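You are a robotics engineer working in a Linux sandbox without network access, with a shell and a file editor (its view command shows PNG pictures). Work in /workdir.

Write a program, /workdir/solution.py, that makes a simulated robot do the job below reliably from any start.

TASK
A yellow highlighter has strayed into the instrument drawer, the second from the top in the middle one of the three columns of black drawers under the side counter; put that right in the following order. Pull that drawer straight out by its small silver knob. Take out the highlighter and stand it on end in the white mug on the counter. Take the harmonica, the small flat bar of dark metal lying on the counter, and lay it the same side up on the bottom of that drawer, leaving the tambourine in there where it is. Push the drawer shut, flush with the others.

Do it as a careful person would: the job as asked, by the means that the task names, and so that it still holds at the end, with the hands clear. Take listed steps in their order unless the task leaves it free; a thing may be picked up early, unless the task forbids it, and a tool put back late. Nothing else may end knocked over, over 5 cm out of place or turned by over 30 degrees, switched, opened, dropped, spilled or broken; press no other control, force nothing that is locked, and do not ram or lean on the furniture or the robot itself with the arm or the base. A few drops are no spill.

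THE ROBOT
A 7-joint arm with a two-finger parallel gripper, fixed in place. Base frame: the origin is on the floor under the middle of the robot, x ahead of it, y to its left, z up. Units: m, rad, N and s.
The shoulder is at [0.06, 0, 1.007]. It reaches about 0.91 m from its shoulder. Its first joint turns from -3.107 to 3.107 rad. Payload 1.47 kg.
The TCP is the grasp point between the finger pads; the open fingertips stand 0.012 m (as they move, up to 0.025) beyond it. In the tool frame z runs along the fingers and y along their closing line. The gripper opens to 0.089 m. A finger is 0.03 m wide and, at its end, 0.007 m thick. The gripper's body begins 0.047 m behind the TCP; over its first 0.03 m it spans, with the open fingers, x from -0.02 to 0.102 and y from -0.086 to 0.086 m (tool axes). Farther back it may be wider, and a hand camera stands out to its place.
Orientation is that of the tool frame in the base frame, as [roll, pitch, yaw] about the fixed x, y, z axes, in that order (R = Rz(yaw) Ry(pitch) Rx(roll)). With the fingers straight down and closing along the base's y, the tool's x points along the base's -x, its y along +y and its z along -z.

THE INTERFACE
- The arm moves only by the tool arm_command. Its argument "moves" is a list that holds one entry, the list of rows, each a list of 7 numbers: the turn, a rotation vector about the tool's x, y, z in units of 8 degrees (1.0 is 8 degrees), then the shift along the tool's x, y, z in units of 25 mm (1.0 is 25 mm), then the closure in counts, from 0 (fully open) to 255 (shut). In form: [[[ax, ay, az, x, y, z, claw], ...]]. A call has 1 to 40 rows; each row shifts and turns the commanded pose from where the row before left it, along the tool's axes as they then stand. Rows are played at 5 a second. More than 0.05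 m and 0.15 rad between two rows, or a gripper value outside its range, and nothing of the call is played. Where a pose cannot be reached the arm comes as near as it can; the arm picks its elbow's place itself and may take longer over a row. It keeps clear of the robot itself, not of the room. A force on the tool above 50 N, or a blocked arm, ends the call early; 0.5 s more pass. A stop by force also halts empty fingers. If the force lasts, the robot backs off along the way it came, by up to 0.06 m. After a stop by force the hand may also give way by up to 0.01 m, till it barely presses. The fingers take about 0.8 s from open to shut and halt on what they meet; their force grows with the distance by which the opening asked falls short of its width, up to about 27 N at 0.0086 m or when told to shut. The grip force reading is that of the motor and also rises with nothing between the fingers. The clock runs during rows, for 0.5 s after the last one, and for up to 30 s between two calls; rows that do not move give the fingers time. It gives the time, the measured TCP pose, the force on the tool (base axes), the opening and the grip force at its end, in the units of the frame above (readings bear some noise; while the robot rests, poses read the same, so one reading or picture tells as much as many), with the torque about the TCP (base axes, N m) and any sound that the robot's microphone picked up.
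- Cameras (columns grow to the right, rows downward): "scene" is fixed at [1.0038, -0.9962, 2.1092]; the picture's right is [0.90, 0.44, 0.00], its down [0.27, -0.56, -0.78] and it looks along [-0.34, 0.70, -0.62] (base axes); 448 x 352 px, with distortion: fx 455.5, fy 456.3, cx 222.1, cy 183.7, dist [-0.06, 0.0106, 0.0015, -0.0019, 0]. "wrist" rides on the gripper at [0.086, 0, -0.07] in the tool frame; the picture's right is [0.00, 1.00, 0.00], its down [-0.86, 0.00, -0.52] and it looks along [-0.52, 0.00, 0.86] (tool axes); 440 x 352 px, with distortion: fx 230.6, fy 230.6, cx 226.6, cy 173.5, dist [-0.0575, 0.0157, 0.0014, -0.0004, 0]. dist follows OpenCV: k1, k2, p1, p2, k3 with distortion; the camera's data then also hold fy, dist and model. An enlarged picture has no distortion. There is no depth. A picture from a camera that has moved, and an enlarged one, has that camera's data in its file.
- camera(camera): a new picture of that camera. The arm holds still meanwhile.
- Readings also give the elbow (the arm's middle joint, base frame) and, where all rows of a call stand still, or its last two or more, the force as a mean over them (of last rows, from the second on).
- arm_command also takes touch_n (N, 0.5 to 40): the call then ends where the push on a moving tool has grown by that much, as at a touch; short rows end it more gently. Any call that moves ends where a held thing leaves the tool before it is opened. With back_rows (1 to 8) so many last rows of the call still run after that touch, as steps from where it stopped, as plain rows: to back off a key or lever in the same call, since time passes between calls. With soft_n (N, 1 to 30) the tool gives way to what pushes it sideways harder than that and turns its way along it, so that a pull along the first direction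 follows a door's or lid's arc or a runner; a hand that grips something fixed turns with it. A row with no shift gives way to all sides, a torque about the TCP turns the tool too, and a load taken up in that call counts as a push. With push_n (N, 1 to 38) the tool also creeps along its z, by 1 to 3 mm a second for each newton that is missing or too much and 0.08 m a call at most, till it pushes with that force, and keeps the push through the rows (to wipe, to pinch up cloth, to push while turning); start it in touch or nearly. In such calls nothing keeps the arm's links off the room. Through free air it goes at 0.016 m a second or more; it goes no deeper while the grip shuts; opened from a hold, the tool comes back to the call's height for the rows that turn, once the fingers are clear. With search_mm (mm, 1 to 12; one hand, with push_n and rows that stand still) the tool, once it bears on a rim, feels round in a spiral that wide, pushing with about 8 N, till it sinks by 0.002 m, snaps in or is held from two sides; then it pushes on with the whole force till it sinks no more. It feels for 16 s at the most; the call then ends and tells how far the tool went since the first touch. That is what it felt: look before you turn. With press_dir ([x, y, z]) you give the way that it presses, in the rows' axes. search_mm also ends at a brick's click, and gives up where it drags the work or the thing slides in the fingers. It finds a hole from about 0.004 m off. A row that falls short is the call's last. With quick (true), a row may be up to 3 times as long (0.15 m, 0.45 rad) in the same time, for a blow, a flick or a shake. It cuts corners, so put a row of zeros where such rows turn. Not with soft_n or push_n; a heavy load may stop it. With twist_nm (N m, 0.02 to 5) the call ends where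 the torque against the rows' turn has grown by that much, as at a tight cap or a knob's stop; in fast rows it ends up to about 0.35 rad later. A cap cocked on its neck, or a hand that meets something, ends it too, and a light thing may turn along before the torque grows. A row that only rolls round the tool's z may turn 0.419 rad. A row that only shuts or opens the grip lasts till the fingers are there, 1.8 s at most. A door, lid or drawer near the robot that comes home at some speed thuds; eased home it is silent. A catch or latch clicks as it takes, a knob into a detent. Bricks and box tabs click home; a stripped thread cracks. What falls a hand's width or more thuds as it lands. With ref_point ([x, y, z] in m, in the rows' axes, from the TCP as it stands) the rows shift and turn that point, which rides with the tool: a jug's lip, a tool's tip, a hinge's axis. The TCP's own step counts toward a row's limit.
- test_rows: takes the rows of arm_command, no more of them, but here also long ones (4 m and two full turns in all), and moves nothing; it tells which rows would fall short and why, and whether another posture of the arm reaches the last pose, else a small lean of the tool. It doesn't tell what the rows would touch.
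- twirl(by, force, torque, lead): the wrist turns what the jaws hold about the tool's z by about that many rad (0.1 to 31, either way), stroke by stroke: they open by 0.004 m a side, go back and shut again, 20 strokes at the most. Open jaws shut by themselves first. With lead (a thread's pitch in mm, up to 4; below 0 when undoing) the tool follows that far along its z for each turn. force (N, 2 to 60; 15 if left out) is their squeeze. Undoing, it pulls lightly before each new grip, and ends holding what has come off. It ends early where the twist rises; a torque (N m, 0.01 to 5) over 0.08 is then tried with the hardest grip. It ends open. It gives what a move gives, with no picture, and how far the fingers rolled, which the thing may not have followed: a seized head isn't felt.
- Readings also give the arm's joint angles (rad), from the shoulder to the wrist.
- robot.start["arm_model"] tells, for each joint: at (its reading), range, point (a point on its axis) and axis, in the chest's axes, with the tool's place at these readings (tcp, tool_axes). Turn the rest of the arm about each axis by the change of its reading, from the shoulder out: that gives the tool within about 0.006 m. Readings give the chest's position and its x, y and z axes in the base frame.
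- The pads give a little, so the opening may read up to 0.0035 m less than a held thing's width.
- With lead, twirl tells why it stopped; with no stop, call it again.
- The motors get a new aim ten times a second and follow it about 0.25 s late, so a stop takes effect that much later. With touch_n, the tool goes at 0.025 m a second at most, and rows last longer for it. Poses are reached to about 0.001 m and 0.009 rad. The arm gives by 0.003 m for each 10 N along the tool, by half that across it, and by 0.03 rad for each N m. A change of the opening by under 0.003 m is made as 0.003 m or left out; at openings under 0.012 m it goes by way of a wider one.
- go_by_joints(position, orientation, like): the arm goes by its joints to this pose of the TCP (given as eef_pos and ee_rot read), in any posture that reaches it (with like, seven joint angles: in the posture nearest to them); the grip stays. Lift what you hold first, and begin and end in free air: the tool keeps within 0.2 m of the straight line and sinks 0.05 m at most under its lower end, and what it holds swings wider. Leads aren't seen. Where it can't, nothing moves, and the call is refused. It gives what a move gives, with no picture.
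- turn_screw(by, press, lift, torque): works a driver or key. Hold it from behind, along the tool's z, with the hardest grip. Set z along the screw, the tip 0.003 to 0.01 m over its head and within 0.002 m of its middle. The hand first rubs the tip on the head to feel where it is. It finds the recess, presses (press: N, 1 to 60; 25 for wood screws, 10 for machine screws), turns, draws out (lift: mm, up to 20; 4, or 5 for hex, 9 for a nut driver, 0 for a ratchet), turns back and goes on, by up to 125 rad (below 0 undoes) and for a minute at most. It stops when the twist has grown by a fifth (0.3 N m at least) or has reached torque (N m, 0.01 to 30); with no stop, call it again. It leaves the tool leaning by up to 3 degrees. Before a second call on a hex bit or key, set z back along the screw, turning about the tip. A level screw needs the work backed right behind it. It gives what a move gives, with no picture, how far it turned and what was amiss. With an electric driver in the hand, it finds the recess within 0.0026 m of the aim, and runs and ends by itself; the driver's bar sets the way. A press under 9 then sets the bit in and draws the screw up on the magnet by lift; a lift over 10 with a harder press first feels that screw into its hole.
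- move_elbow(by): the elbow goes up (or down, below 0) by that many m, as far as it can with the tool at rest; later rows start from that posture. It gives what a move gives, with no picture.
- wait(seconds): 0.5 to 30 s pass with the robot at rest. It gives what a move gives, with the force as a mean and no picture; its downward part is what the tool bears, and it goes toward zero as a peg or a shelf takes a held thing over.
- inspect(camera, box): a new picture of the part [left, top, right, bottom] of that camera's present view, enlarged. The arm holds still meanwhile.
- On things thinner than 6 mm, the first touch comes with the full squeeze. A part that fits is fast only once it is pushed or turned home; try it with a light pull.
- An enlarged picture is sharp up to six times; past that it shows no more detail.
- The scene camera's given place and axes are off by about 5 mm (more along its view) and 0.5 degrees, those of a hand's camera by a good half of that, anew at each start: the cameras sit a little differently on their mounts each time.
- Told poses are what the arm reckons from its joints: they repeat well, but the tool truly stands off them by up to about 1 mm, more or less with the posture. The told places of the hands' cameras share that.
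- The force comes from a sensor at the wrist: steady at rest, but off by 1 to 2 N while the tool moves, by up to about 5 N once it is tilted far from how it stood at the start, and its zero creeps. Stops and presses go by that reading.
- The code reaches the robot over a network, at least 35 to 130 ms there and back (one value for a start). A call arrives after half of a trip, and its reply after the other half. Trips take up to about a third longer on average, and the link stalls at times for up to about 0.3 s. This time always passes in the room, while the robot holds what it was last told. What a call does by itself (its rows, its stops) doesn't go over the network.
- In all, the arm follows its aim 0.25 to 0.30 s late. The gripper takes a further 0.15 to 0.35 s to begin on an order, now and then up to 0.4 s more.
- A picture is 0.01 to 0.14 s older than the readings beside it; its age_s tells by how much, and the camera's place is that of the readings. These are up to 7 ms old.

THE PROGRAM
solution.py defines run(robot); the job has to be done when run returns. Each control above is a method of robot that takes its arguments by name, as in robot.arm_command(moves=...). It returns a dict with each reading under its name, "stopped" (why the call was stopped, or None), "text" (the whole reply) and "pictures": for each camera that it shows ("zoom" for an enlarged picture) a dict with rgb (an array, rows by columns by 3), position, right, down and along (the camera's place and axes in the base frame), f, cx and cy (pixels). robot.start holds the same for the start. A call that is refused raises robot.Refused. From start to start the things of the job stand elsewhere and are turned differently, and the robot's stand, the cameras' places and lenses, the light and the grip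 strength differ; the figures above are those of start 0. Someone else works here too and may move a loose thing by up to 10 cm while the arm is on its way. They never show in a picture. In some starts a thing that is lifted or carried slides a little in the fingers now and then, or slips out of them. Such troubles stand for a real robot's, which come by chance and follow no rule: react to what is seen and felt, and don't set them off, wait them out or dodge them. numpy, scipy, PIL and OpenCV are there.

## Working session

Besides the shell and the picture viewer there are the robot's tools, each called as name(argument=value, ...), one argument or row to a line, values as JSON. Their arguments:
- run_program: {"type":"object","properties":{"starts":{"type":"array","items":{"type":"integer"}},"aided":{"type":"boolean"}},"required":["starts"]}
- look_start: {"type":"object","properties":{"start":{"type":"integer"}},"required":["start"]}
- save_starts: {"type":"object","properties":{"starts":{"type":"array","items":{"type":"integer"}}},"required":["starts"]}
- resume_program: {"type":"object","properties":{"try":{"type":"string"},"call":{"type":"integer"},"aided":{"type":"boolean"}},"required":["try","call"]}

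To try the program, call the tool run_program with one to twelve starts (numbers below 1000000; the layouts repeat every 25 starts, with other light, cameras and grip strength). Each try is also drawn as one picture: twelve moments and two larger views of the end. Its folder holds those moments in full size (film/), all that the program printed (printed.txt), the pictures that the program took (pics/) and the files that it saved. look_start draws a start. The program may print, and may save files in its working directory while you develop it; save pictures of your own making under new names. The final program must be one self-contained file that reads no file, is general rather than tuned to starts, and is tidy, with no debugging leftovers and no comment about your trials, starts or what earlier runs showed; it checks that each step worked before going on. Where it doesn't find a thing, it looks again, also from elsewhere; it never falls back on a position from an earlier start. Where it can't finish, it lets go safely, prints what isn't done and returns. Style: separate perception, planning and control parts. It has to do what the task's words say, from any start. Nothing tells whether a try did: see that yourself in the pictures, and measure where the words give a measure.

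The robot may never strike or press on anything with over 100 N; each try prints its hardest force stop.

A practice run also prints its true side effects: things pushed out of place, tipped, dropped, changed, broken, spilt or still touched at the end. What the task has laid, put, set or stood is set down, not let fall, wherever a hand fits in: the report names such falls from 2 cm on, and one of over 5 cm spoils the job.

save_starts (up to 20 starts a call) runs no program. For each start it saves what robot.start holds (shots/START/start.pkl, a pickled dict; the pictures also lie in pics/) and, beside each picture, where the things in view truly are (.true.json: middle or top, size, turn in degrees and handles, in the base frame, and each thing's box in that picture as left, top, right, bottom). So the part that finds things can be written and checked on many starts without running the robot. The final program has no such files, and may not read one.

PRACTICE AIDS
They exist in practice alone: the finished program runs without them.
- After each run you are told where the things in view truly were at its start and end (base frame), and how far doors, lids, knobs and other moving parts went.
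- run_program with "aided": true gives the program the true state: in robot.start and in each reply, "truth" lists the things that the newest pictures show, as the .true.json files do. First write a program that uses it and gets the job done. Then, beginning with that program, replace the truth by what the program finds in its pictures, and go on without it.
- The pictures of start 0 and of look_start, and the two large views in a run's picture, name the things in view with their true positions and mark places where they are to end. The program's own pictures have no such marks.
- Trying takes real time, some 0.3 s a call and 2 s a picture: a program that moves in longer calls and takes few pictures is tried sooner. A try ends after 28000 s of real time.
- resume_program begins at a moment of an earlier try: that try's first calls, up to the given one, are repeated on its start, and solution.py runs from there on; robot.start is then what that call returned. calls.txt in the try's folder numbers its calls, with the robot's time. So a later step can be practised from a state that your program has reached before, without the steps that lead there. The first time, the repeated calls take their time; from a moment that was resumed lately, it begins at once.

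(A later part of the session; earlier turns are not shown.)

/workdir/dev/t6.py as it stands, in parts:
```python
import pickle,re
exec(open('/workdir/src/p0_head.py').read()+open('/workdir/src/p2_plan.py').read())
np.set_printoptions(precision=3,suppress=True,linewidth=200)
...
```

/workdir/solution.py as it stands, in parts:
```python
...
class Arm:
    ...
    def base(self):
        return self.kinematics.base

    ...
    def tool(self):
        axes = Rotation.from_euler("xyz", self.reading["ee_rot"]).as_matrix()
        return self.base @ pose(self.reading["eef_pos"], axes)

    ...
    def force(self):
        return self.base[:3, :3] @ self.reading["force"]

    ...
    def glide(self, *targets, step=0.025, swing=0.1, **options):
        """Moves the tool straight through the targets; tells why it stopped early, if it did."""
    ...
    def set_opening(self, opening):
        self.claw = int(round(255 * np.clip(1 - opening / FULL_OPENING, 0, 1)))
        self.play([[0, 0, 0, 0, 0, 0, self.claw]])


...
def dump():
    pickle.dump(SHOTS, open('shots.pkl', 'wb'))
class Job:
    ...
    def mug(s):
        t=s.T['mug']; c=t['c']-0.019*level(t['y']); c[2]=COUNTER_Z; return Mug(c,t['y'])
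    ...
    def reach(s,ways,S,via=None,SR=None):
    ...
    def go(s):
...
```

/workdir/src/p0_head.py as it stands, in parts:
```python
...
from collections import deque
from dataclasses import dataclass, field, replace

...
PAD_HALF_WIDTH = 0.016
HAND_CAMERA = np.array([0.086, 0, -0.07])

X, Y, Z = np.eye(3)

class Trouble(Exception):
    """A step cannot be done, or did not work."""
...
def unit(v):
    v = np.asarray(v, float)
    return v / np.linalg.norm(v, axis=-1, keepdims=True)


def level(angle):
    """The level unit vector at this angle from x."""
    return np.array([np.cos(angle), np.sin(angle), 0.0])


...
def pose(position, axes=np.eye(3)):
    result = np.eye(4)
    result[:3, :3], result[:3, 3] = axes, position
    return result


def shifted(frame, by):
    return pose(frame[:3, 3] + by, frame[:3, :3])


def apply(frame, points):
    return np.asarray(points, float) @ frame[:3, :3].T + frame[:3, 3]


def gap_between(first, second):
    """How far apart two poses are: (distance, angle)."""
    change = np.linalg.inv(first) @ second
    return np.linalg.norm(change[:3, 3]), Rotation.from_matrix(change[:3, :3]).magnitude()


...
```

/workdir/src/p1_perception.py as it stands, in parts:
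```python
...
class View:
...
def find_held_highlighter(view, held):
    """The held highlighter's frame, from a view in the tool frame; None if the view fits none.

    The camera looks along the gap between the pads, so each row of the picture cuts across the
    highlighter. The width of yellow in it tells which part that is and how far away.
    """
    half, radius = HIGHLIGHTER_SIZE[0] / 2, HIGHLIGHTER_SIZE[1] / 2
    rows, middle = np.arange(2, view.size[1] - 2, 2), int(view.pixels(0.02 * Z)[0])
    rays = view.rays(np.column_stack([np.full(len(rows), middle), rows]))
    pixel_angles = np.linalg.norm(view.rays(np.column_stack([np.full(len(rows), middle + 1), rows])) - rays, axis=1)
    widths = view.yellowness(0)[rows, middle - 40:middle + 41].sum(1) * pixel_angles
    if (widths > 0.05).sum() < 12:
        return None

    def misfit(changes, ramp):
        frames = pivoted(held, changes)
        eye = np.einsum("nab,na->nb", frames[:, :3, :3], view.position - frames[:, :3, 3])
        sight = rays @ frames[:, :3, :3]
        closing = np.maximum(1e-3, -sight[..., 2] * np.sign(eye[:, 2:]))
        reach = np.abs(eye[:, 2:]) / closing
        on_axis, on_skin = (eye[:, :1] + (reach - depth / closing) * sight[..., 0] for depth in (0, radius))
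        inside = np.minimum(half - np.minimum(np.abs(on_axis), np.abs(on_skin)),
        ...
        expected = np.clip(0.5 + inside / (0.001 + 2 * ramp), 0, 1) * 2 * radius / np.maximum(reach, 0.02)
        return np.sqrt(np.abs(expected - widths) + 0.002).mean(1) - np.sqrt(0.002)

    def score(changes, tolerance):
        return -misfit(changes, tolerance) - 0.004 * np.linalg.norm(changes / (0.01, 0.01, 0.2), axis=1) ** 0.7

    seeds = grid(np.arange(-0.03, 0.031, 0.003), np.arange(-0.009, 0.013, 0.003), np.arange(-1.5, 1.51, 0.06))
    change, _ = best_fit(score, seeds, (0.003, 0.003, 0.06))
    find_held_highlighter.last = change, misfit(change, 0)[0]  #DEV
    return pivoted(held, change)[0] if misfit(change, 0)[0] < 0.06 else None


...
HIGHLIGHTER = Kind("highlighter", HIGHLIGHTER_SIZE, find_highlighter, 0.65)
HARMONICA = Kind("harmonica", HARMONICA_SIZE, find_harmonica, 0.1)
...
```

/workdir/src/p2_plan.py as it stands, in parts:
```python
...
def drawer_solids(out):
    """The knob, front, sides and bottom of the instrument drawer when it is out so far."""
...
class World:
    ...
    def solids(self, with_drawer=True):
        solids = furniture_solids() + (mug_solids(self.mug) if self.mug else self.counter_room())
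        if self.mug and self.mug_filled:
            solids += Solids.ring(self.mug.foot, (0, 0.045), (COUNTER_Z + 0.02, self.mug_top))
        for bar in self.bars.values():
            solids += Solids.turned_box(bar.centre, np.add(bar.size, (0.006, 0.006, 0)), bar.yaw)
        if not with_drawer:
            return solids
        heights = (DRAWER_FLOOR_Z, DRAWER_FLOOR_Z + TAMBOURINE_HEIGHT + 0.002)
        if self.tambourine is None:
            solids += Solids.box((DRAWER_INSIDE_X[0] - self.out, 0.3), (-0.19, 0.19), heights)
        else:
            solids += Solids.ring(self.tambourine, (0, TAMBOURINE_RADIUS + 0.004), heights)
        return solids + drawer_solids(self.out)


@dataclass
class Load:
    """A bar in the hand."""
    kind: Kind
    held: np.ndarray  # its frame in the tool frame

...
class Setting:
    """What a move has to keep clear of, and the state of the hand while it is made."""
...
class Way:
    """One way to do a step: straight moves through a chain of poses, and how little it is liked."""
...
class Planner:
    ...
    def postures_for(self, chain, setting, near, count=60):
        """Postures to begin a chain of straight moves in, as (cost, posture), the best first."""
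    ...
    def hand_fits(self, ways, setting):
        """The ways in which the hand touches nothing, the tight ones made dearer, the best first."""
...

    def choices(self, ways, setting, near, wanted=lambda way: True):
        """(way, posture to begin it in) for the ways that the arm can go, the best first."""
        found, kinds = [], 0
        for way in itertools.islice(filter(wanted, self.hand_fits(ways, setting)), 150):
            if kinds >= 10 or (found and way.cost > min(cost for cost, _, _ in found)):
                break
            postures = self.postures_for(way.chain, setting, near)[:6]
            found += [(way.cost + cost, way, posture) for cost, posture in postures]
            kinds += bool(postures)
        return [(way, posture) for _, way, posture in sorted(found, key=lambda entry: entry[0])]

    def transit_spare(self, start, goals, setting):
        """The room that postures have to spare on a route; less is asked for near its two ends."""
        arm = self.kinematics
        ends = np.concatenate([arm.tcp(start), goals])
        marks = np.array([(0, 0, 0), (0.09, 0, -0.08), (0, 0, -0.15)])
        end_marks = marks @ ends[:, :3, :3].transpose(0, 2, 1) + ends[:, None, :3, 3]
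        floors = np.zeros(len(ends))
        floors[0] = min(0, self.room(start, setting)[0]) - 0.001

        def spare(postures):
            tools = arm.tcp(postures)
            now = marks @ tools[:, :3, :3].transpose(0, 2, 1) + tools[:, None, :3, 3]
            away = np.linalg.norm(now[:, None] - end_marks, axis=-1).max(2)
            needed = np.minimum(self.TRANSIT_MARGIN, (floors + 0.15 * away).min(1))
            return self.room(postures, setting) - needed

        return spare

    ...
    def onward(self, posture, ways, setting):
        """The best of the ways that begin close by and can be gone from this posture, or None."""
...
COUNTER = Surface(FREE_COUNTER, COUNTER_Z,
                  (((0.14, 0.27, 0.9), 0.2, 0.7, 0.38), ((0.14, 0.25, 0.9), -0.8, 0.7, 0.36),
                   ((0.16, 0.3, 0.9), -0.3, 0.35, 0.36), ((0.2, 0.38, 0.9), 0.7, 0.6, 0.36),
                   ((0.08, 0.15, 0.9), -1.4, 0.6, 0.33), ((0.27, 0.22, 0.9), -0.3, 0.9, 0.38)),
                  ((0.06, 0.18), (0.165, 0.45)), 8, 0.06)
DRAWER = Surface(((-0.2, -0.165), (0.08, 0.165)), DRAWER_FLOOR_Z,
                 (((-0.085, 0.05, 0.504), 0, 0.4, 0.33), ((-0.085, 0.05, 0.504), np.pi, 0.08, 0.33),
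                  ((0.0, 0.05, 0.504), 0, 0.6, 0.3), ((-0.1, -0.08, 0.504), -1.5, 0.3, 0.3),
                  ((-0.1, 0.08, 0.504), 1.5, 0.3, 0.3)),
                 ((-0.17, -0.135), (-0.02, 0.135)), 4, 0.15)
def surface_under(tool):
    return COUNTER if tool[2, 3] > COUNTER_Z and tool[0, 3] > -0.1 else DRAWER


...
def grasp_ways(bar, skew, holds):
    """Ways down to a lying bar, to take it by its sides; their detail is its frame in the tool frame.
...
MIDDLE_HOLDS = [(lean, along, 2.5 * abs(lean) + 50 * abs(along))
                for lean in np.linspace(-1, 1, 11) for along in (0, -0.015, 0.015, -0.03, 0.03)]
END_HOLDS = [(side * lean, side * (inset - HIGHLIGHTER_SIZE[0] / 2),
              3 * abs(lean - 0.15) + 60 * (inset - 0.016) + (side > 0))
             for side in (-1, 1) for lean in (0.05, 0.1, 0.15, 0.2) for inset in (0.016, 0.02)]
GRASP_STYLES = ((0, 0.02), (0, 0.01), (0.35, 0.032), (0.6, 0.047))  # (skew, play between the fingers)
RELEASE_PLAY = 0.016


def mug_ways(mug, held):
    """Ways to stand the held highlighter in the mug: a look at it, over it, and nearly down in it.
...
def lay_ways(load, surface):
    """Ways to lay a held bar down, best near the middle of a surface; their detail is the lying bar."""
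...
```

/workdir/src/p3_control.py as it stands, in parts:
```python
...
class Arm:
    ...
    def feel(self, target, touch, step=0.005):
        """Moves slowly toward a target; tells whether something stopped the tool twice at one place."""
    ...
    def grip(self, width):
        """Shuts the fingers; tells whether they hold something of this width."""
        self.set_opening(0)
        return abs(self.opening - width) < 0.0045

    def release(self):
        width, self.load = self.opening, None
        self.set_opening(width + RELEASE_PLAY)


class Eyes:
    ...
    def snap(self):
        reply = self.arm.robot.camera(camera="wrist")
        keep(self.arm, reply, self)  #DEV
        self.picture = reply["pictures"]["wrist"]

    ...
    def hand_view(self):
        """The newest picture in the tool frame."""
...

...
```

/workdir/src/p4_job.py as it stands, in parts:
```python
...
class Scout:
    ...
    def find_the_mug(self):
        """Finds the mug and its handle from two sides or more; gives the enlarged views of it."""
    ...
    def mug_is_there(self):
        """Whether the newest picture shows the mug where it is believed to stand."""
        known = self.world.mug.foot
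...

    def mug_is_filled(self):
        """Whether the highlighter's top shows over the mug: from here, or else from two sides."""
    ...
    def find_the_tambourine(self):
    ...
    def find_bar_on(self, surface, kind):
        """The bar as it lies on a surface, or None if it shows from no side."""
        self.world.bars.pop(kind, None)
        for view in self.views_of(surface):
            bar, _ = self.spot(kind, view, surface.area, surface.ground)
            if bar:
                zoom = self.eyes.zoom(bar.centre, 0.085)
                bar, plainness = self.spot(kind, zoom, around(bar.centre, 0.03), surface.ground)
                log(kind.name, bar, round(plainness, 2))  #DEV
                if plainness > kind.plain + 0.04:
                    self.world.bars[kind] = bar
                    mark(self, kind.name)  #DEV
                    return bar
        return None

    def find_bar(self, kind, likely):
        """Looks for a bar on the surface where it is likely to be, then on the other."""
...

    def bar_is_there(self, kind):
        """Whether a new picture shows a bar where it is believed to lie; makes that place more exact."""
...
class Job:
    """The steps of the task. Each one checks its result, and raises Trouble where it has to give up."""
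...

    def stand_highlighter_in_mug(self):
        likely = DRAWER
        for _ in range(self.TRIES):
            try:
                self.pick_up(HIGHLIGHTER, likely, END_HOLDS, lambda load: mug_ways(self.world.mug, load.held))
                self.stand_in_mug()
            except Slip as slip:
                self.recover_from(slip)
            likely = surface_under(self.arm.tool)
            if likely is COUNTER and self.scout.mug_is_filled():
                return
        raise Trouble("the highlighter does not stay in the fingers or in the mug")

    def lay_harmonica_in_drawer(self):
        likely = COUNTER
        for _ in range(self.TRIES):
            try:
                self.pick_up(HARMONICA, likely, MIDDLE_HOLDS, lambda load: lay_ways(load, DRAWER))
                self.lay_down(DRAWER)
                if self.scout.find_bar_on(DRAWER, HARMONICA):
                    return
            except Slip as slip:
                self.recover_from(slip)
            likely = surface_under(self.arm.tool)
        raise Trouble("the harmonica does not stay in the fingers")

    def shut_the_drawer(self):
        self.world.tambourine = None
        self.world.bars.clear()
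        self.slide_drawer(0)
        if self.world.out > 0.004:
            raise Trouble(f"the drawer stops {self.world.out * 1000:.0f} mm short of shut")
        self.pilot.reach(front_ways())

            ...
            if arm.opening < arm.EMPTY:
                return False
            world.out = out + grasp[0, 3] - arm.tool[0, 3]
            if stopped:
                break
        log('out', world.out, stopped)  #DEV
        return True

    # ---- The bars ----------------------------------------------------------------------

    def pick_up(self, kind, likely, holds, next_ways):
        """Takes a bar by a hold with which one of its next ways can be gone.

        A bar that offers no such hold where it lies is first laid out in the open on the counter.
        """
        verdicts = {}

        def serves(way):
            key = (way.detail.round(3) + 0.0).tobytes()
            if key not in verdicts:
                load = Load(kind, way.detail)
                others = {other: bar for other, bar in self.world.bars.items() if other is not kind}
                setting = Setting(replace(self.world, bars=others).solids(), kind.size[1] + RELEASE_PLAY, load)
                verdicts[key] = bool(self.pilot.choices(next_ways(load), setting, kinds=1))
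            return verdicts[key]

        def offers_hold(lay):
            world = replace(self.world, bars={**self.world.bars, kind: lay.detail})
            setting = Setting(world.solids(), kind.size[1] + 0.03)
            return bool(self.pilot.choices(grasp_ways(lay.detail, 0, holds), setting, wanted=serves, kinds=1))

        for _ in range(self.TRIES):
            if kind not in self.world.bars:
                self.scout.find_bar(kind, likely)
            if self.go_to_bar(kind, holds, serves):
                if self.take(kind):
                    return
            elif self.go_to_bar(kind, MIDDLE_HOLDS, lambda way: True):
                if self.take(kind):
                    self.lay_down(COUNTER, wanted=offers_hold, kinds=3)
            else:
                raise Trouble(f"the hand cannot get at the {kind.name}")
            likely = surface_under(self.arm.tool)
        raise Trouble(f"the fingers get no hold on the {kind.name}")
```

```bash
cd /workdir && python3 - <<'EOF'
p='src/p2_plan.py'; s=open(p).read()
old=s[s.index("    def choices(self"):s.index("    def transit_spare")]
new='''    def choices(self, ways, setting, near, wanted=None, enough=10):
        """(way, posture to begin it in) for the wanted ways that the arm can go, the best first."""
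        found, count = [], 0
        for way in itertools.islice(filter(wanted, self.hand_fits(ways, setting)), 150):
            postures = self.postures_for(way.chain, setting, near)[:6]
            found += [(way.cost + cost, way, posture) for cost, posture in postures]
            count += bool(postures)
            if count >= enough or (found and way.cost > min(cost for cost, _, _ in found)):
                break
        return [(way, posture) for _, way, posture in sorted(found, key=lambda entry: entry[0])]

'''
s=s.replace(old,new)
s+='''
class Errand:
    """A bar that is to go somewhere. Tells which holds on it serve for that, and where it offers one."""

    def __init__(self, planner, world, kind, holds, final_ways):
        self.planner, self.world, self.kind, self.holds, self.final_ways = planner, world, kind, holds, final_ways
        self.verdicts = {}

    def can_go(self, ways, setting, wanted=None):
        return bool(self.planner.choices(ways, setting, np.zeros(7), wanted, enough=1))

    def serves(self, grasp):
        """Whether the bar can be brought to its goal after this way of taking it."""
        key = (grasp.detail.round(3) + 0.0).tobytes()
        if key not in self.verdicts:
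            load = Load(self.kind, grasp.detail)
            self.verdicts[key] = self.can_go(self.final_ways(load), self.world.setting_for(load))
        return self.verdicts[key]

    def offers_hold(self, lay):
        """Whether the bar can be taken in a way that serves after this way of laying it down."""
        setting = Setting(self.world.solids(), self.kind.size[1] + 0.04)
        return self.can_go(grasp_ways(lay.detail, 0, self.holds), setting, self.serves)


'''
s=s.replace('''        return solids + drawer_solids(self.out)

''','''        return solids + drawer_solids(self.out)

    def setting_for(self, load):
        """The setting for putting a load down, with room for the fingers to let go."""
        others = {kind: bar for kind, bar in self.bars.items() if kind is not load.kind}
        return Setting(replace(self, bars=others).solids(), load.kind.size[1] + RELEASE_PLAY, load)

''')
s=s.replace("RELEASE_PLAY = 0.016\n","")
open(p,'w').write(s)
p='src/p0_head.py'; s=open(p).read()
s=s.replace("HAND_CAMERA = np.array([0.086, 0, -0.07])\n","HAND_CAMERA = np.array([0.086, 0, -0.07])\nRELEASE_PLAY = 0.016  # how far the fingers open beyond a thing that they let go\n")
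s=s.replace("from dataclasses","from contextlib import suppress\nfrom dataclasses")
open(p,'w').write(s)

p='src/p4_job.py'; s=open(p).read()
s=s[:s.index("    # ---- The bars ---")]
s=s.replace('''        self.world.bars[kind] = bar
        mark(self, kind.name)  #DEV
        return True
''','''        self.world.bars[kind] = replace(bar, yaw=known.yaw + np.arctan(np.tan(bar.yaw - known.yaw)))
        mark(self, kind.name)  #DEV
        return True
''')
old=s[s.index("    def stand_highlighter_in_mug"):s.index("    def shut_the_drawer")]
new='''    def stand_highlighter_in_mug(self):
        errand = self.errand(HIGHLIGHTER, END_HOLDS, lambda load: mug_ways(self.world.mug, load.held))
        for _ in range(self.TRIES):
            try:
                self.pick_up(errand)
                if not self.stand_in_mug():
                    self.lay_out(errand)
            except Slip as slip:
                self.draw_back_after(slip)
            if surface_under(self.arm.tool) is COUNTER and self.scout.mug_is_filled():
                return
        raise Trouble("the highlighter does not get into the mug")

    def lay_harmonica_in_drawer(self):
        errand = self.errand(HARMONICA, MIDDLE_HOLDS, lambda load: lay_ways(load, DRAWER))
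        for _ in range(self.TRIES):
            try:
                self.pick_up(errand)
                self.lay_down(DRAWER)
                if self.scout.find_bar_on(DRAWER, HARMONICA):
                    return
            except Slip as slip:
                self.draw_back_after(slip)
        raise Trouble("the harmonica does not get into the drawer")

'''
s=s.replace(old,new)
s+='''    # ---- The bars ----------------------------------------------------------------------

    def errand(self, kind, holds, final_ways):
        return Errand(self.pilot.planner, self.world, kind, holds, final_ways)

    def pick_up(self, errand):
        """Takes a bar by a hold that serves its errand; one that offers none is first laid out anew."""
        kind = errand.kind
        for _ in range(self.TRIES):
            if kind not in self.world.bars:
                self.scout.find_bar(kind, surface_under(self.arm.tool))
            if way := self.go_to_bar(kind, errand.holds, errand.serves):
                if self.take(kind, way):
                    return
            elif way := self.go_to_bar(kind, MIDDLE_HOLDS):
                if self.take(kind, way):
                    self.lay_out(errand)
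            else:
                raise Trouble(f"the hand cannot get at the {kind.name}")
        raise Trouble(f"the fingers get no hold on the {kind.name}")

    def go_to_bar(self, kind, holds, wanted=None):
        """Goes over a bar with the fingers set for it; gives the way down, or None if there is none."""
        for skew, play in GRASP_STYLES:
            setting = Setting(self.world.solids(), kind.size[1] + play)
            choices = self.pilot.choices(grasp_ways(self.world.bars[kind], skew, holds), setting, wanted=wanted)
            if choices:
                self.arm.set_opening(setting.opening)
                if way := self.pilot.go(choices, setting):
                    log('grasp', skew, play, way.detail[:3, 3], way.detail[2, 0].round(2))  #DEV
                    return way
        return None

    def take(self, kind, way):
        """Goes down a way to a bar, if that still lies there, and lifts it; tells whether that worked."""
        arm, bars = self.arm, self.world.bars
        planned = bars[kind].frame
        if not self.scout.bar_is_there(kind):
            return False
        correction = bars[kind].frame @ np.linalg.inv(planned)
        way = self.pilot.onward([replace(way, chain=[correction @ tool for tool in way.chain])], self.pilot.setting())
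        if way is None:
            return False
        del bars[kind]
        above, grasp = way.chain
        opening = arm.opening
        arm.glide(above)
        touched = arm.feel(grasp, 4)
        if gap_between(arm.tool, grasp)[0] < 0.005:
            if touched:
                arm.glide(shifted(arm.tool, Z * 0.0015))
            if arm.grip(kind.size[1]):
                arm.load = Load(kind, way.detail)
            else:
                arm.set_opening(opening)
        arm.glide(above, step=0.012)
        return arm.load is not None

    def lower(self, target):
        """Lowers the load till it rests on something; gives how far above the target that is."""
        arm = self.arm
        if not arm.feel(shifted(target, Z * 0.008), 3):
            arm.feel(shifted(target, -Z * 0.012), 2.5, 0.0012)
        log('lowered', (arm.tool[:3, 3] - target[:3, 3]) * 1000)  #DEV
        return arm.tool[2, 3] - target[2, 3]

    def stand_in_mug(self):
        """Stands the held highlighter in the mug and lets go; False if it is not held well enough for that."""
        arm, scout, world, load = self.arm, self.scout, self.world, self.arm.load
        for _ in range(self.TRIES):
            if not self.pilot.reach(mug_ways(world.mug, load.held), world.setting_for(load)):
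                break
            scout.eyes.snap()
            load.held = find_held_highlighter(scout.eyes.hand_view(), load.held)
            mark(scout, 'held')  #DEV
            if scout.mug_is_there():
                way = self.pilot.onward(mug_ways(world.mug, load.held), world.setting_for(load))
                if way is None:
                    continue
                look, over, _ = way.chain
                arm.glide(look, over, step=0.015)
                if self.lower(way.detail) < 0.018:
                    arm.release()
                arm.glide(over, look, step=0.012)
                if arm.load is None:
                    return True
            scout.find_the_mug()
        return False

    def lay_down(self, surface, **options):
        """Lays the load flat on a surface by touch, lets go and lifts the hand."""
        arm, load = self.arm, self.arm.load
        for _ in range(3):
            way = self.pilot.reach(lay_ways(load, surface), self.world.setting_for(load), **options)
            if way is None:
                break
            lying = way.detail.frame @ np.linalg.inv(load.held)
            left = self.lower(lying)
            if left < 0.035:
                if left > 0.004:
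                    arm.feel(lying, 9, 0.0015)  # it hangs aslant, and this levels it between the pads
                arm.release()
                self.world.bars[load.kind] = way.detail
            arm.glide(way.chain[0])
            if arm.load is None:
                return
            if surface is DRAWER:
                self.scout.find_the_tambourine()
            else:
                self.scout.find_the_mug()
        raise Trouble(f"there is no place to lay the {load.kind.name}")

    def lay_out(self, errand):
        """Lays the load on the counter where it can be taken in a better way."""
        self.lay_down(COUNTER, wanted=errand.offers_hold, enough=4)

    def draw_back_after(self, slip):
        """Lifts the empty hand off whatever has fallen under it."""
        print(f"Trying again: {slip}.")
        way = self.pilot.onward([Way([self.arm.tool, shifted(self.arm.tool, Z * 0.05)])], self.pilot.setting())
        if way:
            self.arm.glide(way.chain[1], step=0.012)

    def let_go(self):
        """Sets down what the hand still holds, wherever that can be done."""
        arm = self.arm
        for surface in (COUNTER, DRAWER):
            if arm.load:
                with suppress(Trouble):
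                    self.lay_down(surface)
        if arm.load and arm.feel(shifted(arm.tool, -Z * 0.4), 3):
            arm.release()
            arm.glide(shifted(arm.tool, Z * 0.05))


def run(robot):
    job = Job(robot)
    steps = (("find the drawers, the mug and the harmonica", job.look_round),
             ("pull the drawer out", job.open_the_drawer),
             ("stand the highlighter in the mug", job.stand_highlighter_in_mug),
             ("lay the harmonica in the drawer", job.lay_harmonica_in_drawer),
             ("push the drawer shut", job.shut_the_drawer))
    for number, (_, step) in enumerate(steps):
        log('=====', _)  #DEV
        try:
            step()
        except (Trouble, robot.Refused) as trouble:
            with suppress(Trouble, robot.Refused):
                job.let_go()
            print(f"Stopped, as {trouble}. Not done: {'; '.join(name for name, _ in steps[number:])}.")
            return
    print("Done: the highlighter stands in the mug, and the harmonica lies in the shut drawer.")
'''
open(p,'w').write(s)

p='src/p1_perception.py'; s=open(p).read()
s=s.replace('''"""The held highlighter's frame, from a view in the tool frame; None if the view fits none.''','''"""The held highlighter's frame, from a view in the tool frame; the old one if the view fits none.''')
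s=s.replace('''    if (widths > 0.05).sum() < 12:
        return None
''','''    if (widths > 0.05).sum() < 12:
        return held
''')
s=s.replace("if misfit(change, 0)[0] < 0.06 else None","if misfit(change, 0)[0] < 0.06 else held")
s=s.replace("    find_held_highlighter.last = change, misfit(change, 0)[0]  #DEV","    log('held change', change, misfit(change, 0)[0].round(3))  #DEV")
open(p,'w').write(s)
EOF
cat > dev/hooks.py <<'EOF'
import pickle, time, sys, traceback
np.set_printoptions(precision=4, suppress=True, linewidth=220)
SHOTS = []
TRUTH = {}
LOG = open('log.txt', 'w', buffering=1)
def log(*a): print(*a, file=LOG)
def things(o):
    return {x['name']: x for x in o.get('truth', None) or []}
def see(o):
    for n, t in things(o).items():
        if n in ('mug', 'harmonica', 'highlighter', 'highlighter cap', 'tambourine'):
            if n in TRUTH and np.linalg.norm(np.subtract(TRUTH[n]['centre'], t['centre'])) > 0.003 and 'B' in TRUTH: log('TRUTH', n, apply(TRUTH['B'], t['centre']), t['tilt'])
            TRUTH[n] = t
def trace(arm, o):
    T = arm.tool
    log('   t=%.1f' % o['clock'], 'p', T[:3, 3], 'z', T[:3, 2].round(2), 'F', arm.force.round(1), 'w', o['width'], o['grip_force'], 'q', np.round(o['joint angles'], 2), o['stopped'] or '', [l for l in o['text'].split('\n') if 'sound' in l or 'heard' in l] or '')
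def true_base(o):
    dr = things(o)['centre second drawer']; k = np.array(dr['handles'][0]); a = -unit(dr['axis']); k = k + a * dr['now']
    return np.linalg.inv(pose([k[0], k[1], 0], np.column_stack([a, np.cross(Z, a), Z])))
def keep(arm, o, eyes):
    f = sys._getframe(2); names = []
    while f and len(names) < 2:
        if f.f_code.co_name not in ('look', 'snap', 'views_of'): names.append(f.f_code.co_name)
        f = f.f_back
    tag = names[0] + ('_z' if 'zoom' in o['pictures'] else ''); see(o); log('  shot', len(SHOTS), tag)
    SHOTS.append(dict(tag=tag, pic=list(o['pictures'].values())[0], base=arm.base.copy(), tool=arm.tool, offset=eyes.offset, load=arm.load and (arm.load.kind.name, arm.load.held), reading={k: v for k, v in arm.reading.items() if k not in ('pictures', 'truth')}, truth=o.get('truth')))
def mark(scout, what):
    arm, w = scout.arm, scout.world; B = arm.base; dy = np.arctan2(B[1, 0], B[0, 0])
    if 'B' not in TRUTH: return
    per = lambda a, p: round(float((np.degrees(a) + p / 2) % p - p / 2), 1)
    try:
        if what in ('coarse', 'fine'):
            E = B @ np.linalg.inv(TRUTH['B']); log('ERR', what, (E[:2, 3] * 1000).round(1), per(np.arctan2(E[1, 0], E[0, 0]), 360), 'offset', (scout.eyes.offset * 1000).round(1))
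        elif what == 'mug':
            t = TRUTH['mug']; y = np.radians(t['yaw']) + dy; log('ERR mug', ((w.mug.foot - apply(B, t['centre']) + 0.019 * level(y))[:2] * 1000).round(1), per(w.mug.handle_yaw - y, 360))
        elif what == 'harmonica':
            t = TRUTH[what]; b = w.bars[HARMONICA]; log('ERR harmonica', ((b.centre - apply(B, t['centre'])) * 1000).round(1), per(b.yaw - np.radians(t['yaw']) - dy, 180))
        else:
            a, c = (apply(B, TRUTH[n]['centre']) for n in ('highlighter', 'highlighter cap')); u = unit(c - a)
            F = w.bars[HIGHLIGHTER].frame if what == 'highlighter' else arm.tool @ arm.load.held
            log('ERR', what, ((F[:3, 3] - a - u * 0.0078) * 1000).round(1), np.degrees(np.arccos(F[:3, 0] @ u)).round(1))
    except KeyError: pass
real_run = run
def run(robot):
    if things(robot.start): TRUTH['B'] = true_base(robot.start); see(robot.start)
    try: real_run(robot)
    finally: pickle.dump(SHOTS, open('shots.pkl', 'wb')); log('cpu', time.process_time())
EOF
cat > dev/build.sh <<'EOF'
#!/bin/bash
# usage: build.sh [experiment file]   |   build.sh final
cd /workdir
if [ "$1" = final ]; then cat src/p*.py | grep -v '#DEV' > solution.py
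else cat src/p*.py dev/hooks.py $1 > solution.py; fi
python3 -m py_compile solution.py && rm -rf __pycache__
EOF
dev/build.sh && wc solution.py && python3 -m pyflakes solution.py 2>&1 | head
```

```text
 2048 11648 99582 solution.py
python3.13: No module named pyflakes
```

run_program(
  starts=[1],
  aided=true,
)

```text
start 1: the program ran to its end; ended at 219 s after 90 calls; force stops 0; side effects: none; picture: runs/014_start1/film.png
truly, at the start (base frame, m): centre second drawer middle [0.745, 0.292, 0.547], slid to 0.0 (shut 0.0, open 0.26); mug middle [0.551, 0.54, 0.927], turned 157.0 degrees; harmonica middle [0.558, 0.313, 0.89], turned 53.0 degrees; lid middle [0.727, 0.21, 1.137], turned -45.0 degrees
truly, at the end (base frame, m): centre second drawer middle [0.745, 0.292, 0.547], slid to 0.0 (shut 0.0, open 0.26); highlighter middle [0.567, 0.533, 0.955], turned 49.0 degrees; mug middle [0.551, 0.54, 0.927], turned 157.0 degrees; harmonica middle [0.681, 0.357, 0.514], turned 135.0 degrees; water jug middle [0.725, 0.211, 1.01], turned -45.0 degrees; microphone channel fader middle [0.809, 0.054, 0.939], slid to -0.0 (shut 0.0, open 0.056); guitar channel fader middle [0.832, 0.033, 0.939], slid to -0.0 (shut 0.0, open 0.056); keys channel fader middle [0.855, 0.012, 0.939], slid to -0.0 (shut 0.0, open 0.056); lid middle [0.727, 0.21, 1.137], turned -45.0 degrees; computer channel fader middle [0.878, -0.009, 0.939], slid to -0.0 (shut 0.0, open 0.056); microphone pan knob middle [0.872, 0.122, 0.951], turned to 135.0 degrees (shut 0.0, open 270.0); centre first drawer middle [0.746, 0.292, 0.725], slid to 0.0 (shut 0.0, open 0.26)
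truly, parts that move: centre second drawer slides from 0 (shut) to 260 (open) mm: 0 at the start, 0 to 260 on the way, 0 at the end; microphone channel fader slides from 0 (shut) to 56 (open) mm: -0 at the start, -0 to -0 on the way, -0 at the end; guitar channel fader slides from 0 (shut) to 56 (open) mm: -0 at the start, -0 to -0 on the way, -0 at the end; keys channel fader slides from 0 (shut) to 56 (open) mm: -0 at the start, -0 to -0 on the way, -0 at the end; centre first drawer slides from 0 (shut) to 260 (open) mm: 0 at the start, 0 to 0 on the way, 0 at the end; computer channel fader slides from 0 (shut) to 56 (open) mm: -0 at the start, -0 to -0 on the way, -0 at the end; microphone pan knob turns from 0 (shut) to 270 (open) degrees: 135 at the start, 135 to 135 on the way, 135 at the end; desk lamp button slides from 0 (shut) to 2 (open) mm: -0 at the start, -0 to -0 on the way, -0 at the end
Done: the highlighter stands in the mug, and the harmonica lies in the shut drawer.
```

```bash
cd /workdir && wc -l src/*.py; cut -c1-150 runs/014_start1/log.txt | sed 's/ q \[.*\]//' 
```

```text
  139 src/p0_head.py
  546 src/p1_perception.py
  709 src/p2_plan.py
  188 src/p3_control.py
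  419 src/p4_job.py
 2001 total
===== find the drawers, the mug and the harmonica
cab [[1, 4, 4], [3, 3, 3]] 16.6 7.0 [14, 10]
ERR coarse [ 0.6 -8.3] 0.0 offset [0. 0. 0.]
go 18 reach find_the_cabinet
 route (2, np.float64(0.0)) cpu 1.5
   t=6.5 p [-0.187   0.1197  1.0227] z [ 0.11  0.38 -0.92] F [-0.3 -0.   0.1] w 0.0889 0.0  
   t=13.4 p [-0.2503  0.0201  0.8997] z [ 0.48 -0.   -0.88] F [ 0.   0.  -0.2] w 0.0889 0.0  
  shot 0 find_the_cabinet
cab [[3, 4, 3]] 9.7 2.9 [12]
ERR fine [ 3.  -2.1] -0.1 offset [-0.8 -1.5  3.3]
go 12 reach views_of
 route (1, 0) cpu 2.3
   t=18.3 p [0.0041 0.2416 1.151 ] z [ 0.3   0.07 -0.95] F [-0.1 -0.4  0. ] w 0.0889 0.1  
  shot 1 find_the_mug
  shot 2 find_the_mug_z
mug [0.1941 0.2948 0.88  ] 0.31
go 48 reach views_of
 route (2, 0) cpu 3.6
   t=25.6 p [-0.0229  0.3887  1.1539] z [ 0.3  -0.03 -0.95] F [-0.  -0.1  0.1] w 0.0889 0.0  
   t=32.1 p [0.051  0.3426 1.1366] z [ 0.22 -0.22 -0.95] F [-0.2 -0.1  0.2] w 0.0889 0.0  
  shot 3 find_the_mug
  shot 4 find_the_mug_z
mug [0.1958 0.2944 0.88  ] 0.27
handle 111 0.145
ERR mug [-0.7  2. ] -0.9
go 12 reach views_of
 route (1, 0) cpu 4.4
   t=34.0 p [0.0504 0.3416 1.136 ] z [ 0.22 -0.22 -0.95] F [ 0.3 -0.   0. ] w 0.0889 0.0  
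  shot 5 find_bar_on
  shot 6 find_bar_on_z
harmonica Bar(centre=array([0.0326, 0.1475, 0.8905]), yaw=np.float64(3.277073836775853), size=(0.102, 0.028, 0.021)) 0.37
ERR harmonica [-0.3  2.6  0.5] -0.2
===== pull the drawer out
   t=39.2 p [0.0503 0.3418 1.1359] z [ 0.22 -0.22 -0.95] F [ 0.1 -0.  -0.2] w 0.0399 0.1  
go 24 reach face_the_knob
 route (2, np.float64(0.68)) cpu 8.7
   t=44.2 p [-0.1681  0.1325  0.9408] z [-0.42 -0.4  -0.82] F [ 0.4  0.1 -0.2] w 0.0399 0.1  
   t=48.1 p [-0.0399 -0.0001  0.6374] z [ 0.52  0.   -0.85] F [-0.1  0.1 -0.2] w 0.0399 0.0  
  shot 7 face_the_knob
knob [  0.38  -2.76 576.  ] 0.48
   t=49.8 p [-0.0175 -0.003   0.5976] z [ 0.52  0.   -0.85] F [ 0.1 -0.1 -0.1] w 0.0399 0.1  
   t=51.1 p [-0.0091 -0.0028  0.5862] z [ 0.52 -0.01 -0.85] F [0.5 0.4 0.4] w 0.0399 0.0  
   t=52.6 p [-0.0093 -0.0024  0.5857] z [ 0.52 -0.01 -0.85] F [-0.2  1.1  0. ] w 0.016 20.6  
   t=55.8 p [-0.0711 -0.0024  0.5856] z [ 0.53 -0.01 -0.85] F [ 3.2  1.2 -0.1] w 0.016 21.1  
   t=59.1 p [-0.1348 -0.0021  0.5855] z [ 0.53 -0.01 -0.85] F [ 2.9  0.4 -0.1] w 0.016 20.9  
   t=62.3 p [-0.1994 -0.0024  0.5855] z [ 0.52 -0.01 -0.85] F [ 3.3 -0.1  0.1] w 0.016 20.7  
   t=65.6 p [-0.2611 -0.0024  0.5858] z [ 0.52 -0.   -0.85] F [ 2.5 -0.1  0.2] w 0.016 21.5  
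   t=68.0 p [-0.2697 -0.0022  0.5859] z [ 0.53 -0.01 -0.85] F [0.7 0.4 0.5] w 0.016 21.1 stopped in row 
   t=69.3 p [-0.2697 -0.0022  0.5859] z [ 0.53 -0.01 -0.85] F [ 0.5 -0.1  0.7] w 0.016 20.7 stopped in r
out 0.260427376352506 True
   t=70.7 p [-0.2694 -0.0022  0.5869] z [ 0.53 -0.01 -0.85] F [0.4 0.5 0. ] w 0.0403 0.0  
   t=72.4 p [-0.3015 -0.0013  0.6378] z [ 0.53 -0.01 -0.85] F [ 0.4  0.4 -0.2] w 0.0403 0.0  
go 42 reach views_of
 route (2, 0.9) cpu 9.3
   t=74.5 p [-0.2701  0.0278  0.7334] z [ 0.31  0.05 -0.95] F [ 0.   0.  -0.2] w 0.0403 0.1  
   t=76.0 p [-0.194   0.0494  0.7171] z [ 0.31  0.01 -0.95] F [ 0.2  0.1 -0.1] w 0.0403 0.2  
  shot 8 find_the_tambourine
tambourine [-0.0255 -0.063 ] 0.5
===== stand the highlighter in the mug
go 36 reach views_of
 route (1, 0.45) cpu 9.7
   t=77.5 p [-0.1609  0.0508  0.7302] z [ 0.17 -0.   -0.98] F [ 0.4  0.2 -0.3] w 0.0403 0.1  
  shot 9 find_bar_on
  shot 10 find_bar_on_z
highlighter Bar(centre=array([-0.0739,  0.089 ,  0.512 ]), yaw=np.float64(-0.004920367320510353), size=(0.1225, 0.016, 0.016)) 1.03
ERR highlighter [-1.4  0.4  0.2] 1.6
   t=81.3 p [-0.1608  0.0508  0.7301] z [ 0.17 -0.   -0.99] F [0.4 0.2 0.1] w 0.0357 0.0  
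go 36 go_to_bar pick_up
 route (2, np.float64(0.67)) cpu 12.4
   t=85.4 p [-0.0692  0.1218  0.7277] z [ 0.4  -0.09 -0.91] F [0.3 0.3 0. ] w 0.0357 0.1  
   t=90.0 p [-0.1276  0.0883  0.6104] z [ 0.1  -0.01 -0.99] F [0.1 0.1 0.3] w 0.0357 0.1  
grasp 0 0.02 [0.045  0.     0.0241] 0.1
  shot 11 bar_is_there
bar there (array([ 1.0691, -0.5248,  0.    ]), 0) 1.0
ERR highlighter [-0.4 -0.1  0.2] 1.4
   t=91.5 p [-0.1277  0.0892  0.6118] z [ 0.1   0.   -0.99] F [0.3 0.1 0.3] w 0.0357 0.1  
   t=95.6 p [-0.1196  0.0884  0.5324] z [ 0.1  0.  -1. ] F [0.2 0.1 0.3] w 0.0357 0.1  
   t=97.0 p [-0.1199  0.0885  0.532 ] z [ 0.1 -0.  -1. ] F [ 0.1 -0.   0.1] w 0.0156 21.1  
   t=99.3 p [-0.1275  0.0877  0.6117] z [ 0.1  0.  -1. ] F [ 0.1 -0.  -0.2] w 0.0156 20.4  
go 56 reach stand_in_mug
 route (4, np.float64(0.07)) cpu 15.0
   t=104.7 p [-0.1426  0.0821  0.7994] z [ 0.06 -0.36 -0.93] F [ 0.3  0.3 -0.1] w 0.0156 20.4  
   t=106.8 p [-0.1415  0.1653  0.9438] z [ 0.14 -0.42 -0.9 ] F [ 0.5 -0.1  0.1] w 0.0156 21.0  
   t=109.2 p [-0.0701  0.1626  1.1066] z [ 0.26 -0.39 -0.88] F [ 0.3 -0.   0. ] w 0.0156 21.1  
   t=112.3 p [0.1632 0.3175 1.1064] z [ 0.49 -0.36 -0.8 ] F [ 0.1 -0.   0.1] w 0.0156 20.8  
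TRUTH highlighter [0.1464 0.3288 1.063 ] 133
TRUTH highlighter cap [0.1181 0.3486 1.03  ] 133
  shot 12 stand_in_mug
held change [0.0007 0.0029 0.0456] 0.02
ERR held [0.7 0.3 1.1] 3.4
mug there [-1.5   0.25  0.  ] 0.14
   t=115.7 p [0.1771 0.3072 1.1048] z [ 0.81 -0.58 -0.06] F [ 0.6  0.2 -0.2] w 0.0156 21.1  
   t=120.5 p [0.1756 0.3086 1.0041] z [ 0.81 -0.59 -0.05] F [0.7 0.1 0.1] w 0.0156 20.7  
   t=123.4 p [0.1756 0.3086 0.9953] z [ 0.81 -0.58 -0.06] F [ 0.7 -0.   0.8] w 0.0156 21.1 stopped in ro
   t=124.7 p [0.1755 0.3086 0.9953] z [ 0.81 -0.58 -0.06] F [0.7 0.1 1. ] w 0.0156 20.8 stopped in row 3
lowered [-1.3233  0.8442 -1.1529]
   t=126.0 p [0.1755 0.3086 0.9952] z [ 0.81 -0.58 -0.06] F [0.6 0.1 0.2] w 0.0315 0.0  
   t=130.5 p [0.1627 0.3185 1.105 ] z [ 0.49 -0.35 -0.8 ] F [ 1.  -0.   0.4] w 0.0315 0.0  
TRUTH highlighter [0.1916 0.2963 0.955 ] 180
TRUTH highlighter cap [0.1923 0.2956 0.907 ] 180
  shot 13 mug_is_filled
mug there [-0.17  0.25  0.  ] 0.19
yellow 284
===== lay the harmonica in the drawer
   t=132.6 p [0.1627 0.3183 1.1049] z [ 0.49 -0.36 -0.8 ] F [ 0.6 -0.   0. ] w 0.0483 0.1  
go 18 go_to_bar pick_up
 route (1, np.float64(1.54)) cpu 16.5
   t=138.4 p [-0.0027  0.1425  0.9851] z [ 0.38  0.05 -0.92] F [ 0.4 -0.   0. ] w 0.0483 0.1  
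grasp 0 0.02 [0.     0.     0.0214] -0.39
  shot 14 bar_is_there
bar there (array([ 0.48, -2.  ,  0.  ]), -180) 0.29
ERR harmonica [0.2 0.6 0.5] -0.3
   t=140.0 p [-0.0027  0.1405  0.9855] z [ 0.39  0.05 -0.92] F [ 0.4 -0.1  0.4] w 0.0483 0.0  
   t=144.0 p [0.0257 0.1443 0.91  ] z [ 0.39  0.05 -0.92] F [ 0.4 -0.  -0.3] w 0.0483 0.0  
   t=145.5 p [0.0256 0.1443 0.91  ] z [ 0.39  0.05 -0.92] F [ 0.4  0.2 -0.1] w 0.0281 20.4  
   t=147.5 p [-0.0024  0.1405  0.9847] z [ 0.38  0.06 -0.92] F [ 0.1 -0.  -1. ] w 0.0281 21.4  
go 48 reach lay_down
 route (4, np.float64(0.08)) cpu 17.6
   t=149.6 p [-0.0478  0.1664  1.0013] z [ 0.3   0.06 -0.95] F [ 0.2  0.2 -1. ] w 0.0281 21.4  
   t=151.9 p [-0.1208  0.1372  0.9527] z [-0.05  0.18 -0.98] F [ 0.2  0.2 -1.1] w 0.0281 20.9  
   t=154.2 p [-0.1161  0.1091  0.7924] z [-0.01  0.46 -0.89] F [ 0.   0.1 -0.9] w 0.0281 21.0  
   t=156.1 p [-0.1102  0.0814  0.6841] z [ 0.    0.39 -0.92] F [ 0.1 -0.1 -0.9] w 0.0281 20.6  
   t=162.6 p [-0.1094  0.0807  0.543 ] z [ 0.01  0.39 -0.92] F [ 0.1 -0.1 -0.9] w 0.0281 20.7  
   t=165.2 p [-0.1097  0.0814  0.5342] z [ 0.    0.39 -0.92] F [ 0.2 -0.2  0.1] w 0.0281 21.1 stopped in
   t=166.4 p [-0.1092  0.0816  0.5343] z [-0.    0.39 -0.92] F [-0.  -0.1  0.1] w 0.0281 21.0 stopped in
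lowered [ 0.8401 -0.0767  0.0494]
   t=167.9 p [-0.1092  0.0816  0.5343] z [-0.    0.39 -0.92] F [ 0.1 -0.1 -0.3] w 0.0445 0.0  
   t=169.9 p [-0.1116  0.0818  0.6842] z [-0.    0.38 -0.92] F [ 0.1 -0.1 -0.1] w 0.0445 0.0  
go 36 reach views_of
 route (2, 0) cpu 18.4
   t=176.1 p [-0.1748  0.1683  0.7416] z [-0.28  0.45 -0.85] F [ 0.1 -0.1 -0.3] w 0.0445 0.1  
   t=181.6 p [-0.1253  0.0499  0.7396] z [ 0.03  0.   -1.  ] F [-0.  -0.1 -0.2] w 0.0445 0.1  
TRUTH harmonica [-0.1124  0.0912  0.514 ] 0
  shot 15 find_bar_on
  shot 16 find_bar_on_z
harmonica Bar(centre=array([-0.1085,  0.0905,  0.5145]), yaw=np.float64(1.5570518589354414), size=(0.102, 0.028, 0.021)) 0.36
ERR harmonica [0.8 1.3 0.5] -0.7
===== push the drawer shut
   t=184.6 p [-0.1255  0.0496  0.7396] z [ 0.03  0.   -1.  ] F [ 0.1 -0.  -0.3] w 0.0403 0.1  
go 24 reach face_the_knob
 route (2, np.float64(0.45)) cpu 20.5
   t=187.5 p [-0.2584  0.0725  0.7691] z [ 0.38  0.5  -0.78] F [ 0.4 -0.4 -0.5] w 0.0403 0.1  
   t=190.2 p [-0.317  -0.001   0.6212] z [ 0.75  0.   -0.66] F [ 0.2 -0.1 -0.4] w 0.0403 0.0  
  shot 17 face_the_knob
knob [ -0.   -2.5 576. ] 0.57
   t=192.0 p [-0.2839 -0.0016  0.5922] z [ 0.75 -0.   -0.66] F [ 0.5  0.1 -0.2] w 0.0403 0.0  
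   t=193.5 p [-0.2724 -0.0019  0.5822] z [ 0.75 -0.   -0.66] F [ 0.2  0.1 -0.2] w 0.0403 0.1  
   t=194.9 p [-0.2715 -0.0023  0.5823] z [ 0.75  0.01 -0.66] F [1.4 2.1 0.4] w 0.016 21.2  
   t=198.2 p [-0.2123 -0.0021  0.5824] z [ 0.75  0.   -0.66] F [-2.8  2.9  1.5] w 0.016 20.6  
   t=201.7 p [-0.1448 -0.002   0.5825] z [ 0.75  0.01 -0.66] F [-2.9  2.3 -0.3] w 0.016 21.0  
   t=205.0 p [-0.0831 -0.0022  0.5823] z [ 0.75  0.01 -0.66] F [-2.8  2.1 -1.3] w 0.016 20.9  
   t=208.2 p [-0.0192 -0.0021  0.5823] z [ 0.75  0.   -0.66] F [-2.3  2.1 -1.5] w 0.016 20.9  
   t=210.5 p [-0.0115 -0.0024  0.5822] z [ 0.75  0.01 -0.66] F [-0.1  1.1 -0.3] w 0.016 20.5 stopped in 
   t=212.1 p [-0.0116 -0.0025  0.5821] z [ 0.76  0.01 -0.65] F [-0.6  0.4 -0.3] w 0.016 21.5 stopped in 
out 0.0004949070208171147 True
   t=213.3 p [-0.0113 -0.0019  0.5847] z [ 0.76  0.   -0.65] F [ 0.4  0.4 -0.1] w 0.0395 0.0  
   t=214.8 p [-0.0572 -0.0021  0.6233] z [ 0.76  0.   -0.65] F [ 0.5  0.2 -0.4] w 0.0395 0.0  
go 12 reach shut_the_drawer
 route (1, np.float64(0.0)) cpu 20.9
   t=218.5 p [-0.2497  0.0184  0.9009] z [ 0.47  0.   -0.88] F [ 0.5  0.1 -0.2] w 0.0395 0.0  
cpu 20.873998029
```

View /workdir/runs/014_start1/film.png

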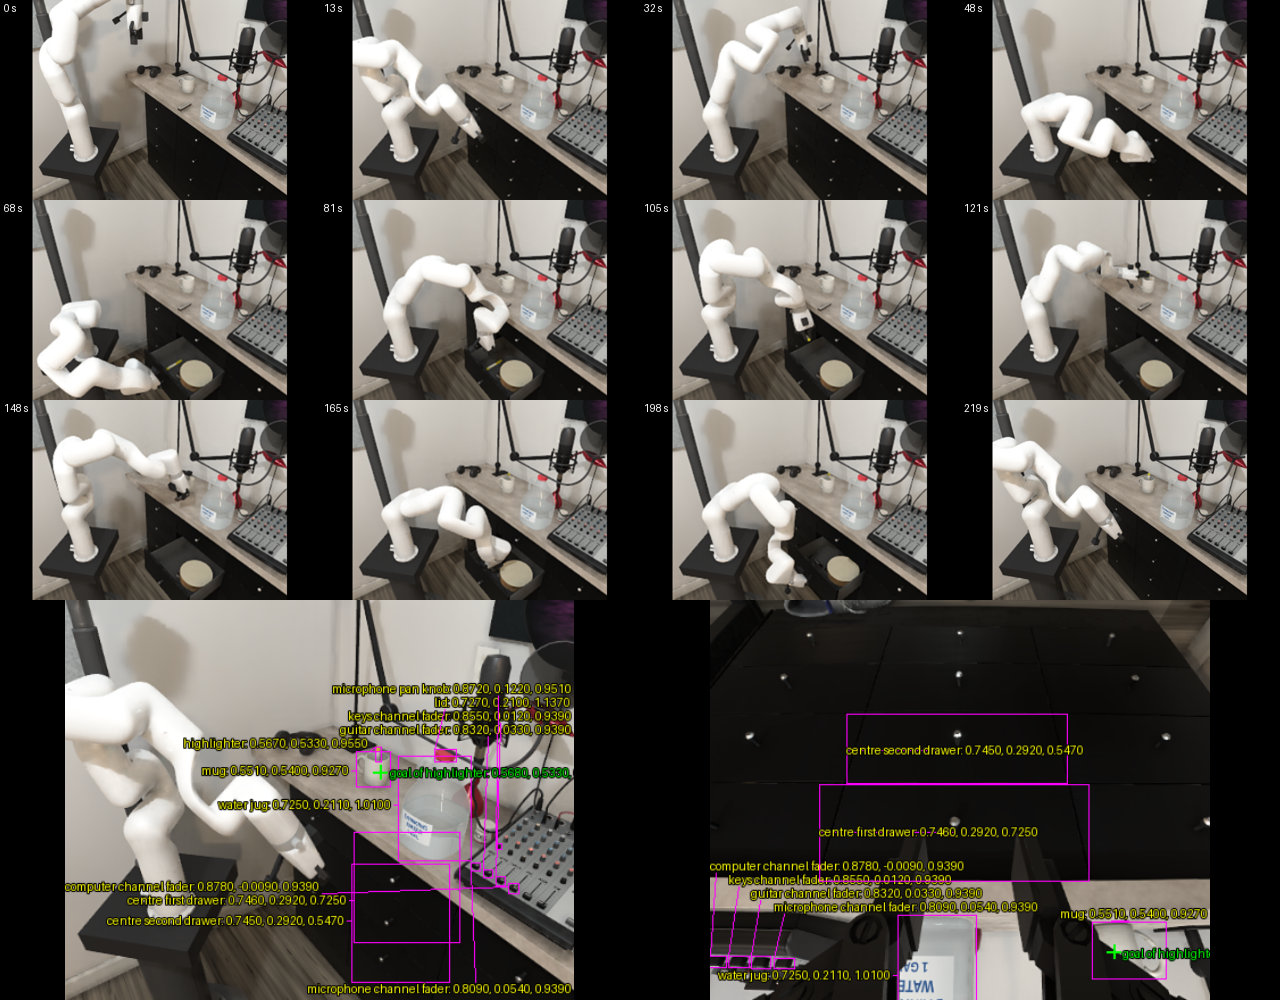

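```bash
cd /workdir && cat > dev/sum.py <<'EOF'
import sys,glob,re,numpy as np
for pat in sys.argv[1:]:
  for d in sorted(glob.glob(f'/workdir/runs/{pat}*')):
    try: L=open(d+'/log.txt').read().split('\n')
    except FileNotFoundError: continue
    num=lambda l:[float(x) for x in re.findall(r'-?\d+\.?\d*(?:e-?\d+)?',l.replace('np.float64','').replace('array',''))]
    def f(prefix): return [num(l[len(prefix):]) for l in L if l.startswith(prefix)]
    o=[d.split('/')[-1][4:]]
    for e in f('ERR fine'): o.append(f'cab {e[0]:.0f},{e[1]:.0f},{e[2]}')
    o.append('mug '+'/'.join(f'{e[-1]:.2f}' for e in f('mug [')))
    o.append('han '+'/'.join(f'{e[-1]:.2f}' for e in f('handle')))
    for k in ('mug','highlighter','held','harmonica'):
        E=f('ERR '+k)
        if E: o.append('E'+k[:4]+' '+'/'.join(f'{np.linalg.norm(e[:-1]):.0f},{abs(e[-1]):.0f}' for e in E))
    o.append('H '+'/'.join(f'{e[-1]:.2f}' for e in f('harmonica ')))
    o.append('there '+'/'.join(f'{e[-1]:.2f}' for e in f('bar there')+f('mug there')))
    o.append('chg '+'/'.join(f'{e[0]*1e3:.0f},{e[1]*1e3:.0f},{np.degrees(e[2]):.0f}' for e in f('held change')))
    o.append('low '+'/'.join(f'{e[-1]:.0f}' for e in f('lowered')))
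    o.append('grasp '+'/'.join(f'{e[0]},{e[2]*1e3:.0f},{e[-1]}' for e in f('grasp')[1:]))
    o.append('out '+'/'.join(f'{e[0]*1e3:.1f}' for e in f('out')))
    o.append(f"go {sum(l.startswith('go ') for l in L)} rt {sum(l.startswith(' route') for l in L)} none {sum(l.startswith(' route None') or l.startswith('go 0') for l in L)} cpu {f('cpu')[-1][0]:.0f}" if f('cpu') else 'NOEND')
    odd=set(re.sub(r'\d+','#',l.split('] ')[-1])[:70] for l in L if l.startswith('   t=') and not l.rstrip().endswith(']') and 'changed by as much' not in l)|set(l[l.rindex("['"):][:90] for l in L if l.startswith('   t=') and "['" in l)
    print(' '.join(o).replace('0.','.'),*odd)
EOF
python3 dev/sum.py 014
```

```text
start1 cab 3,-2,-.1 mug .31/.27 han .14 Emug 2,1 Ehigh 1,2/0,1 Eheld 1,3 Eharm 3,0/1,0/2,1 H .37/.36 there 1.00/.29/.14/.19 chg 1,3,3 low -1/0 grasp .0,0,-.39 out 26.4/.5 go 14 rt 14 none 0 cpu 21 ['heard: thud']
```

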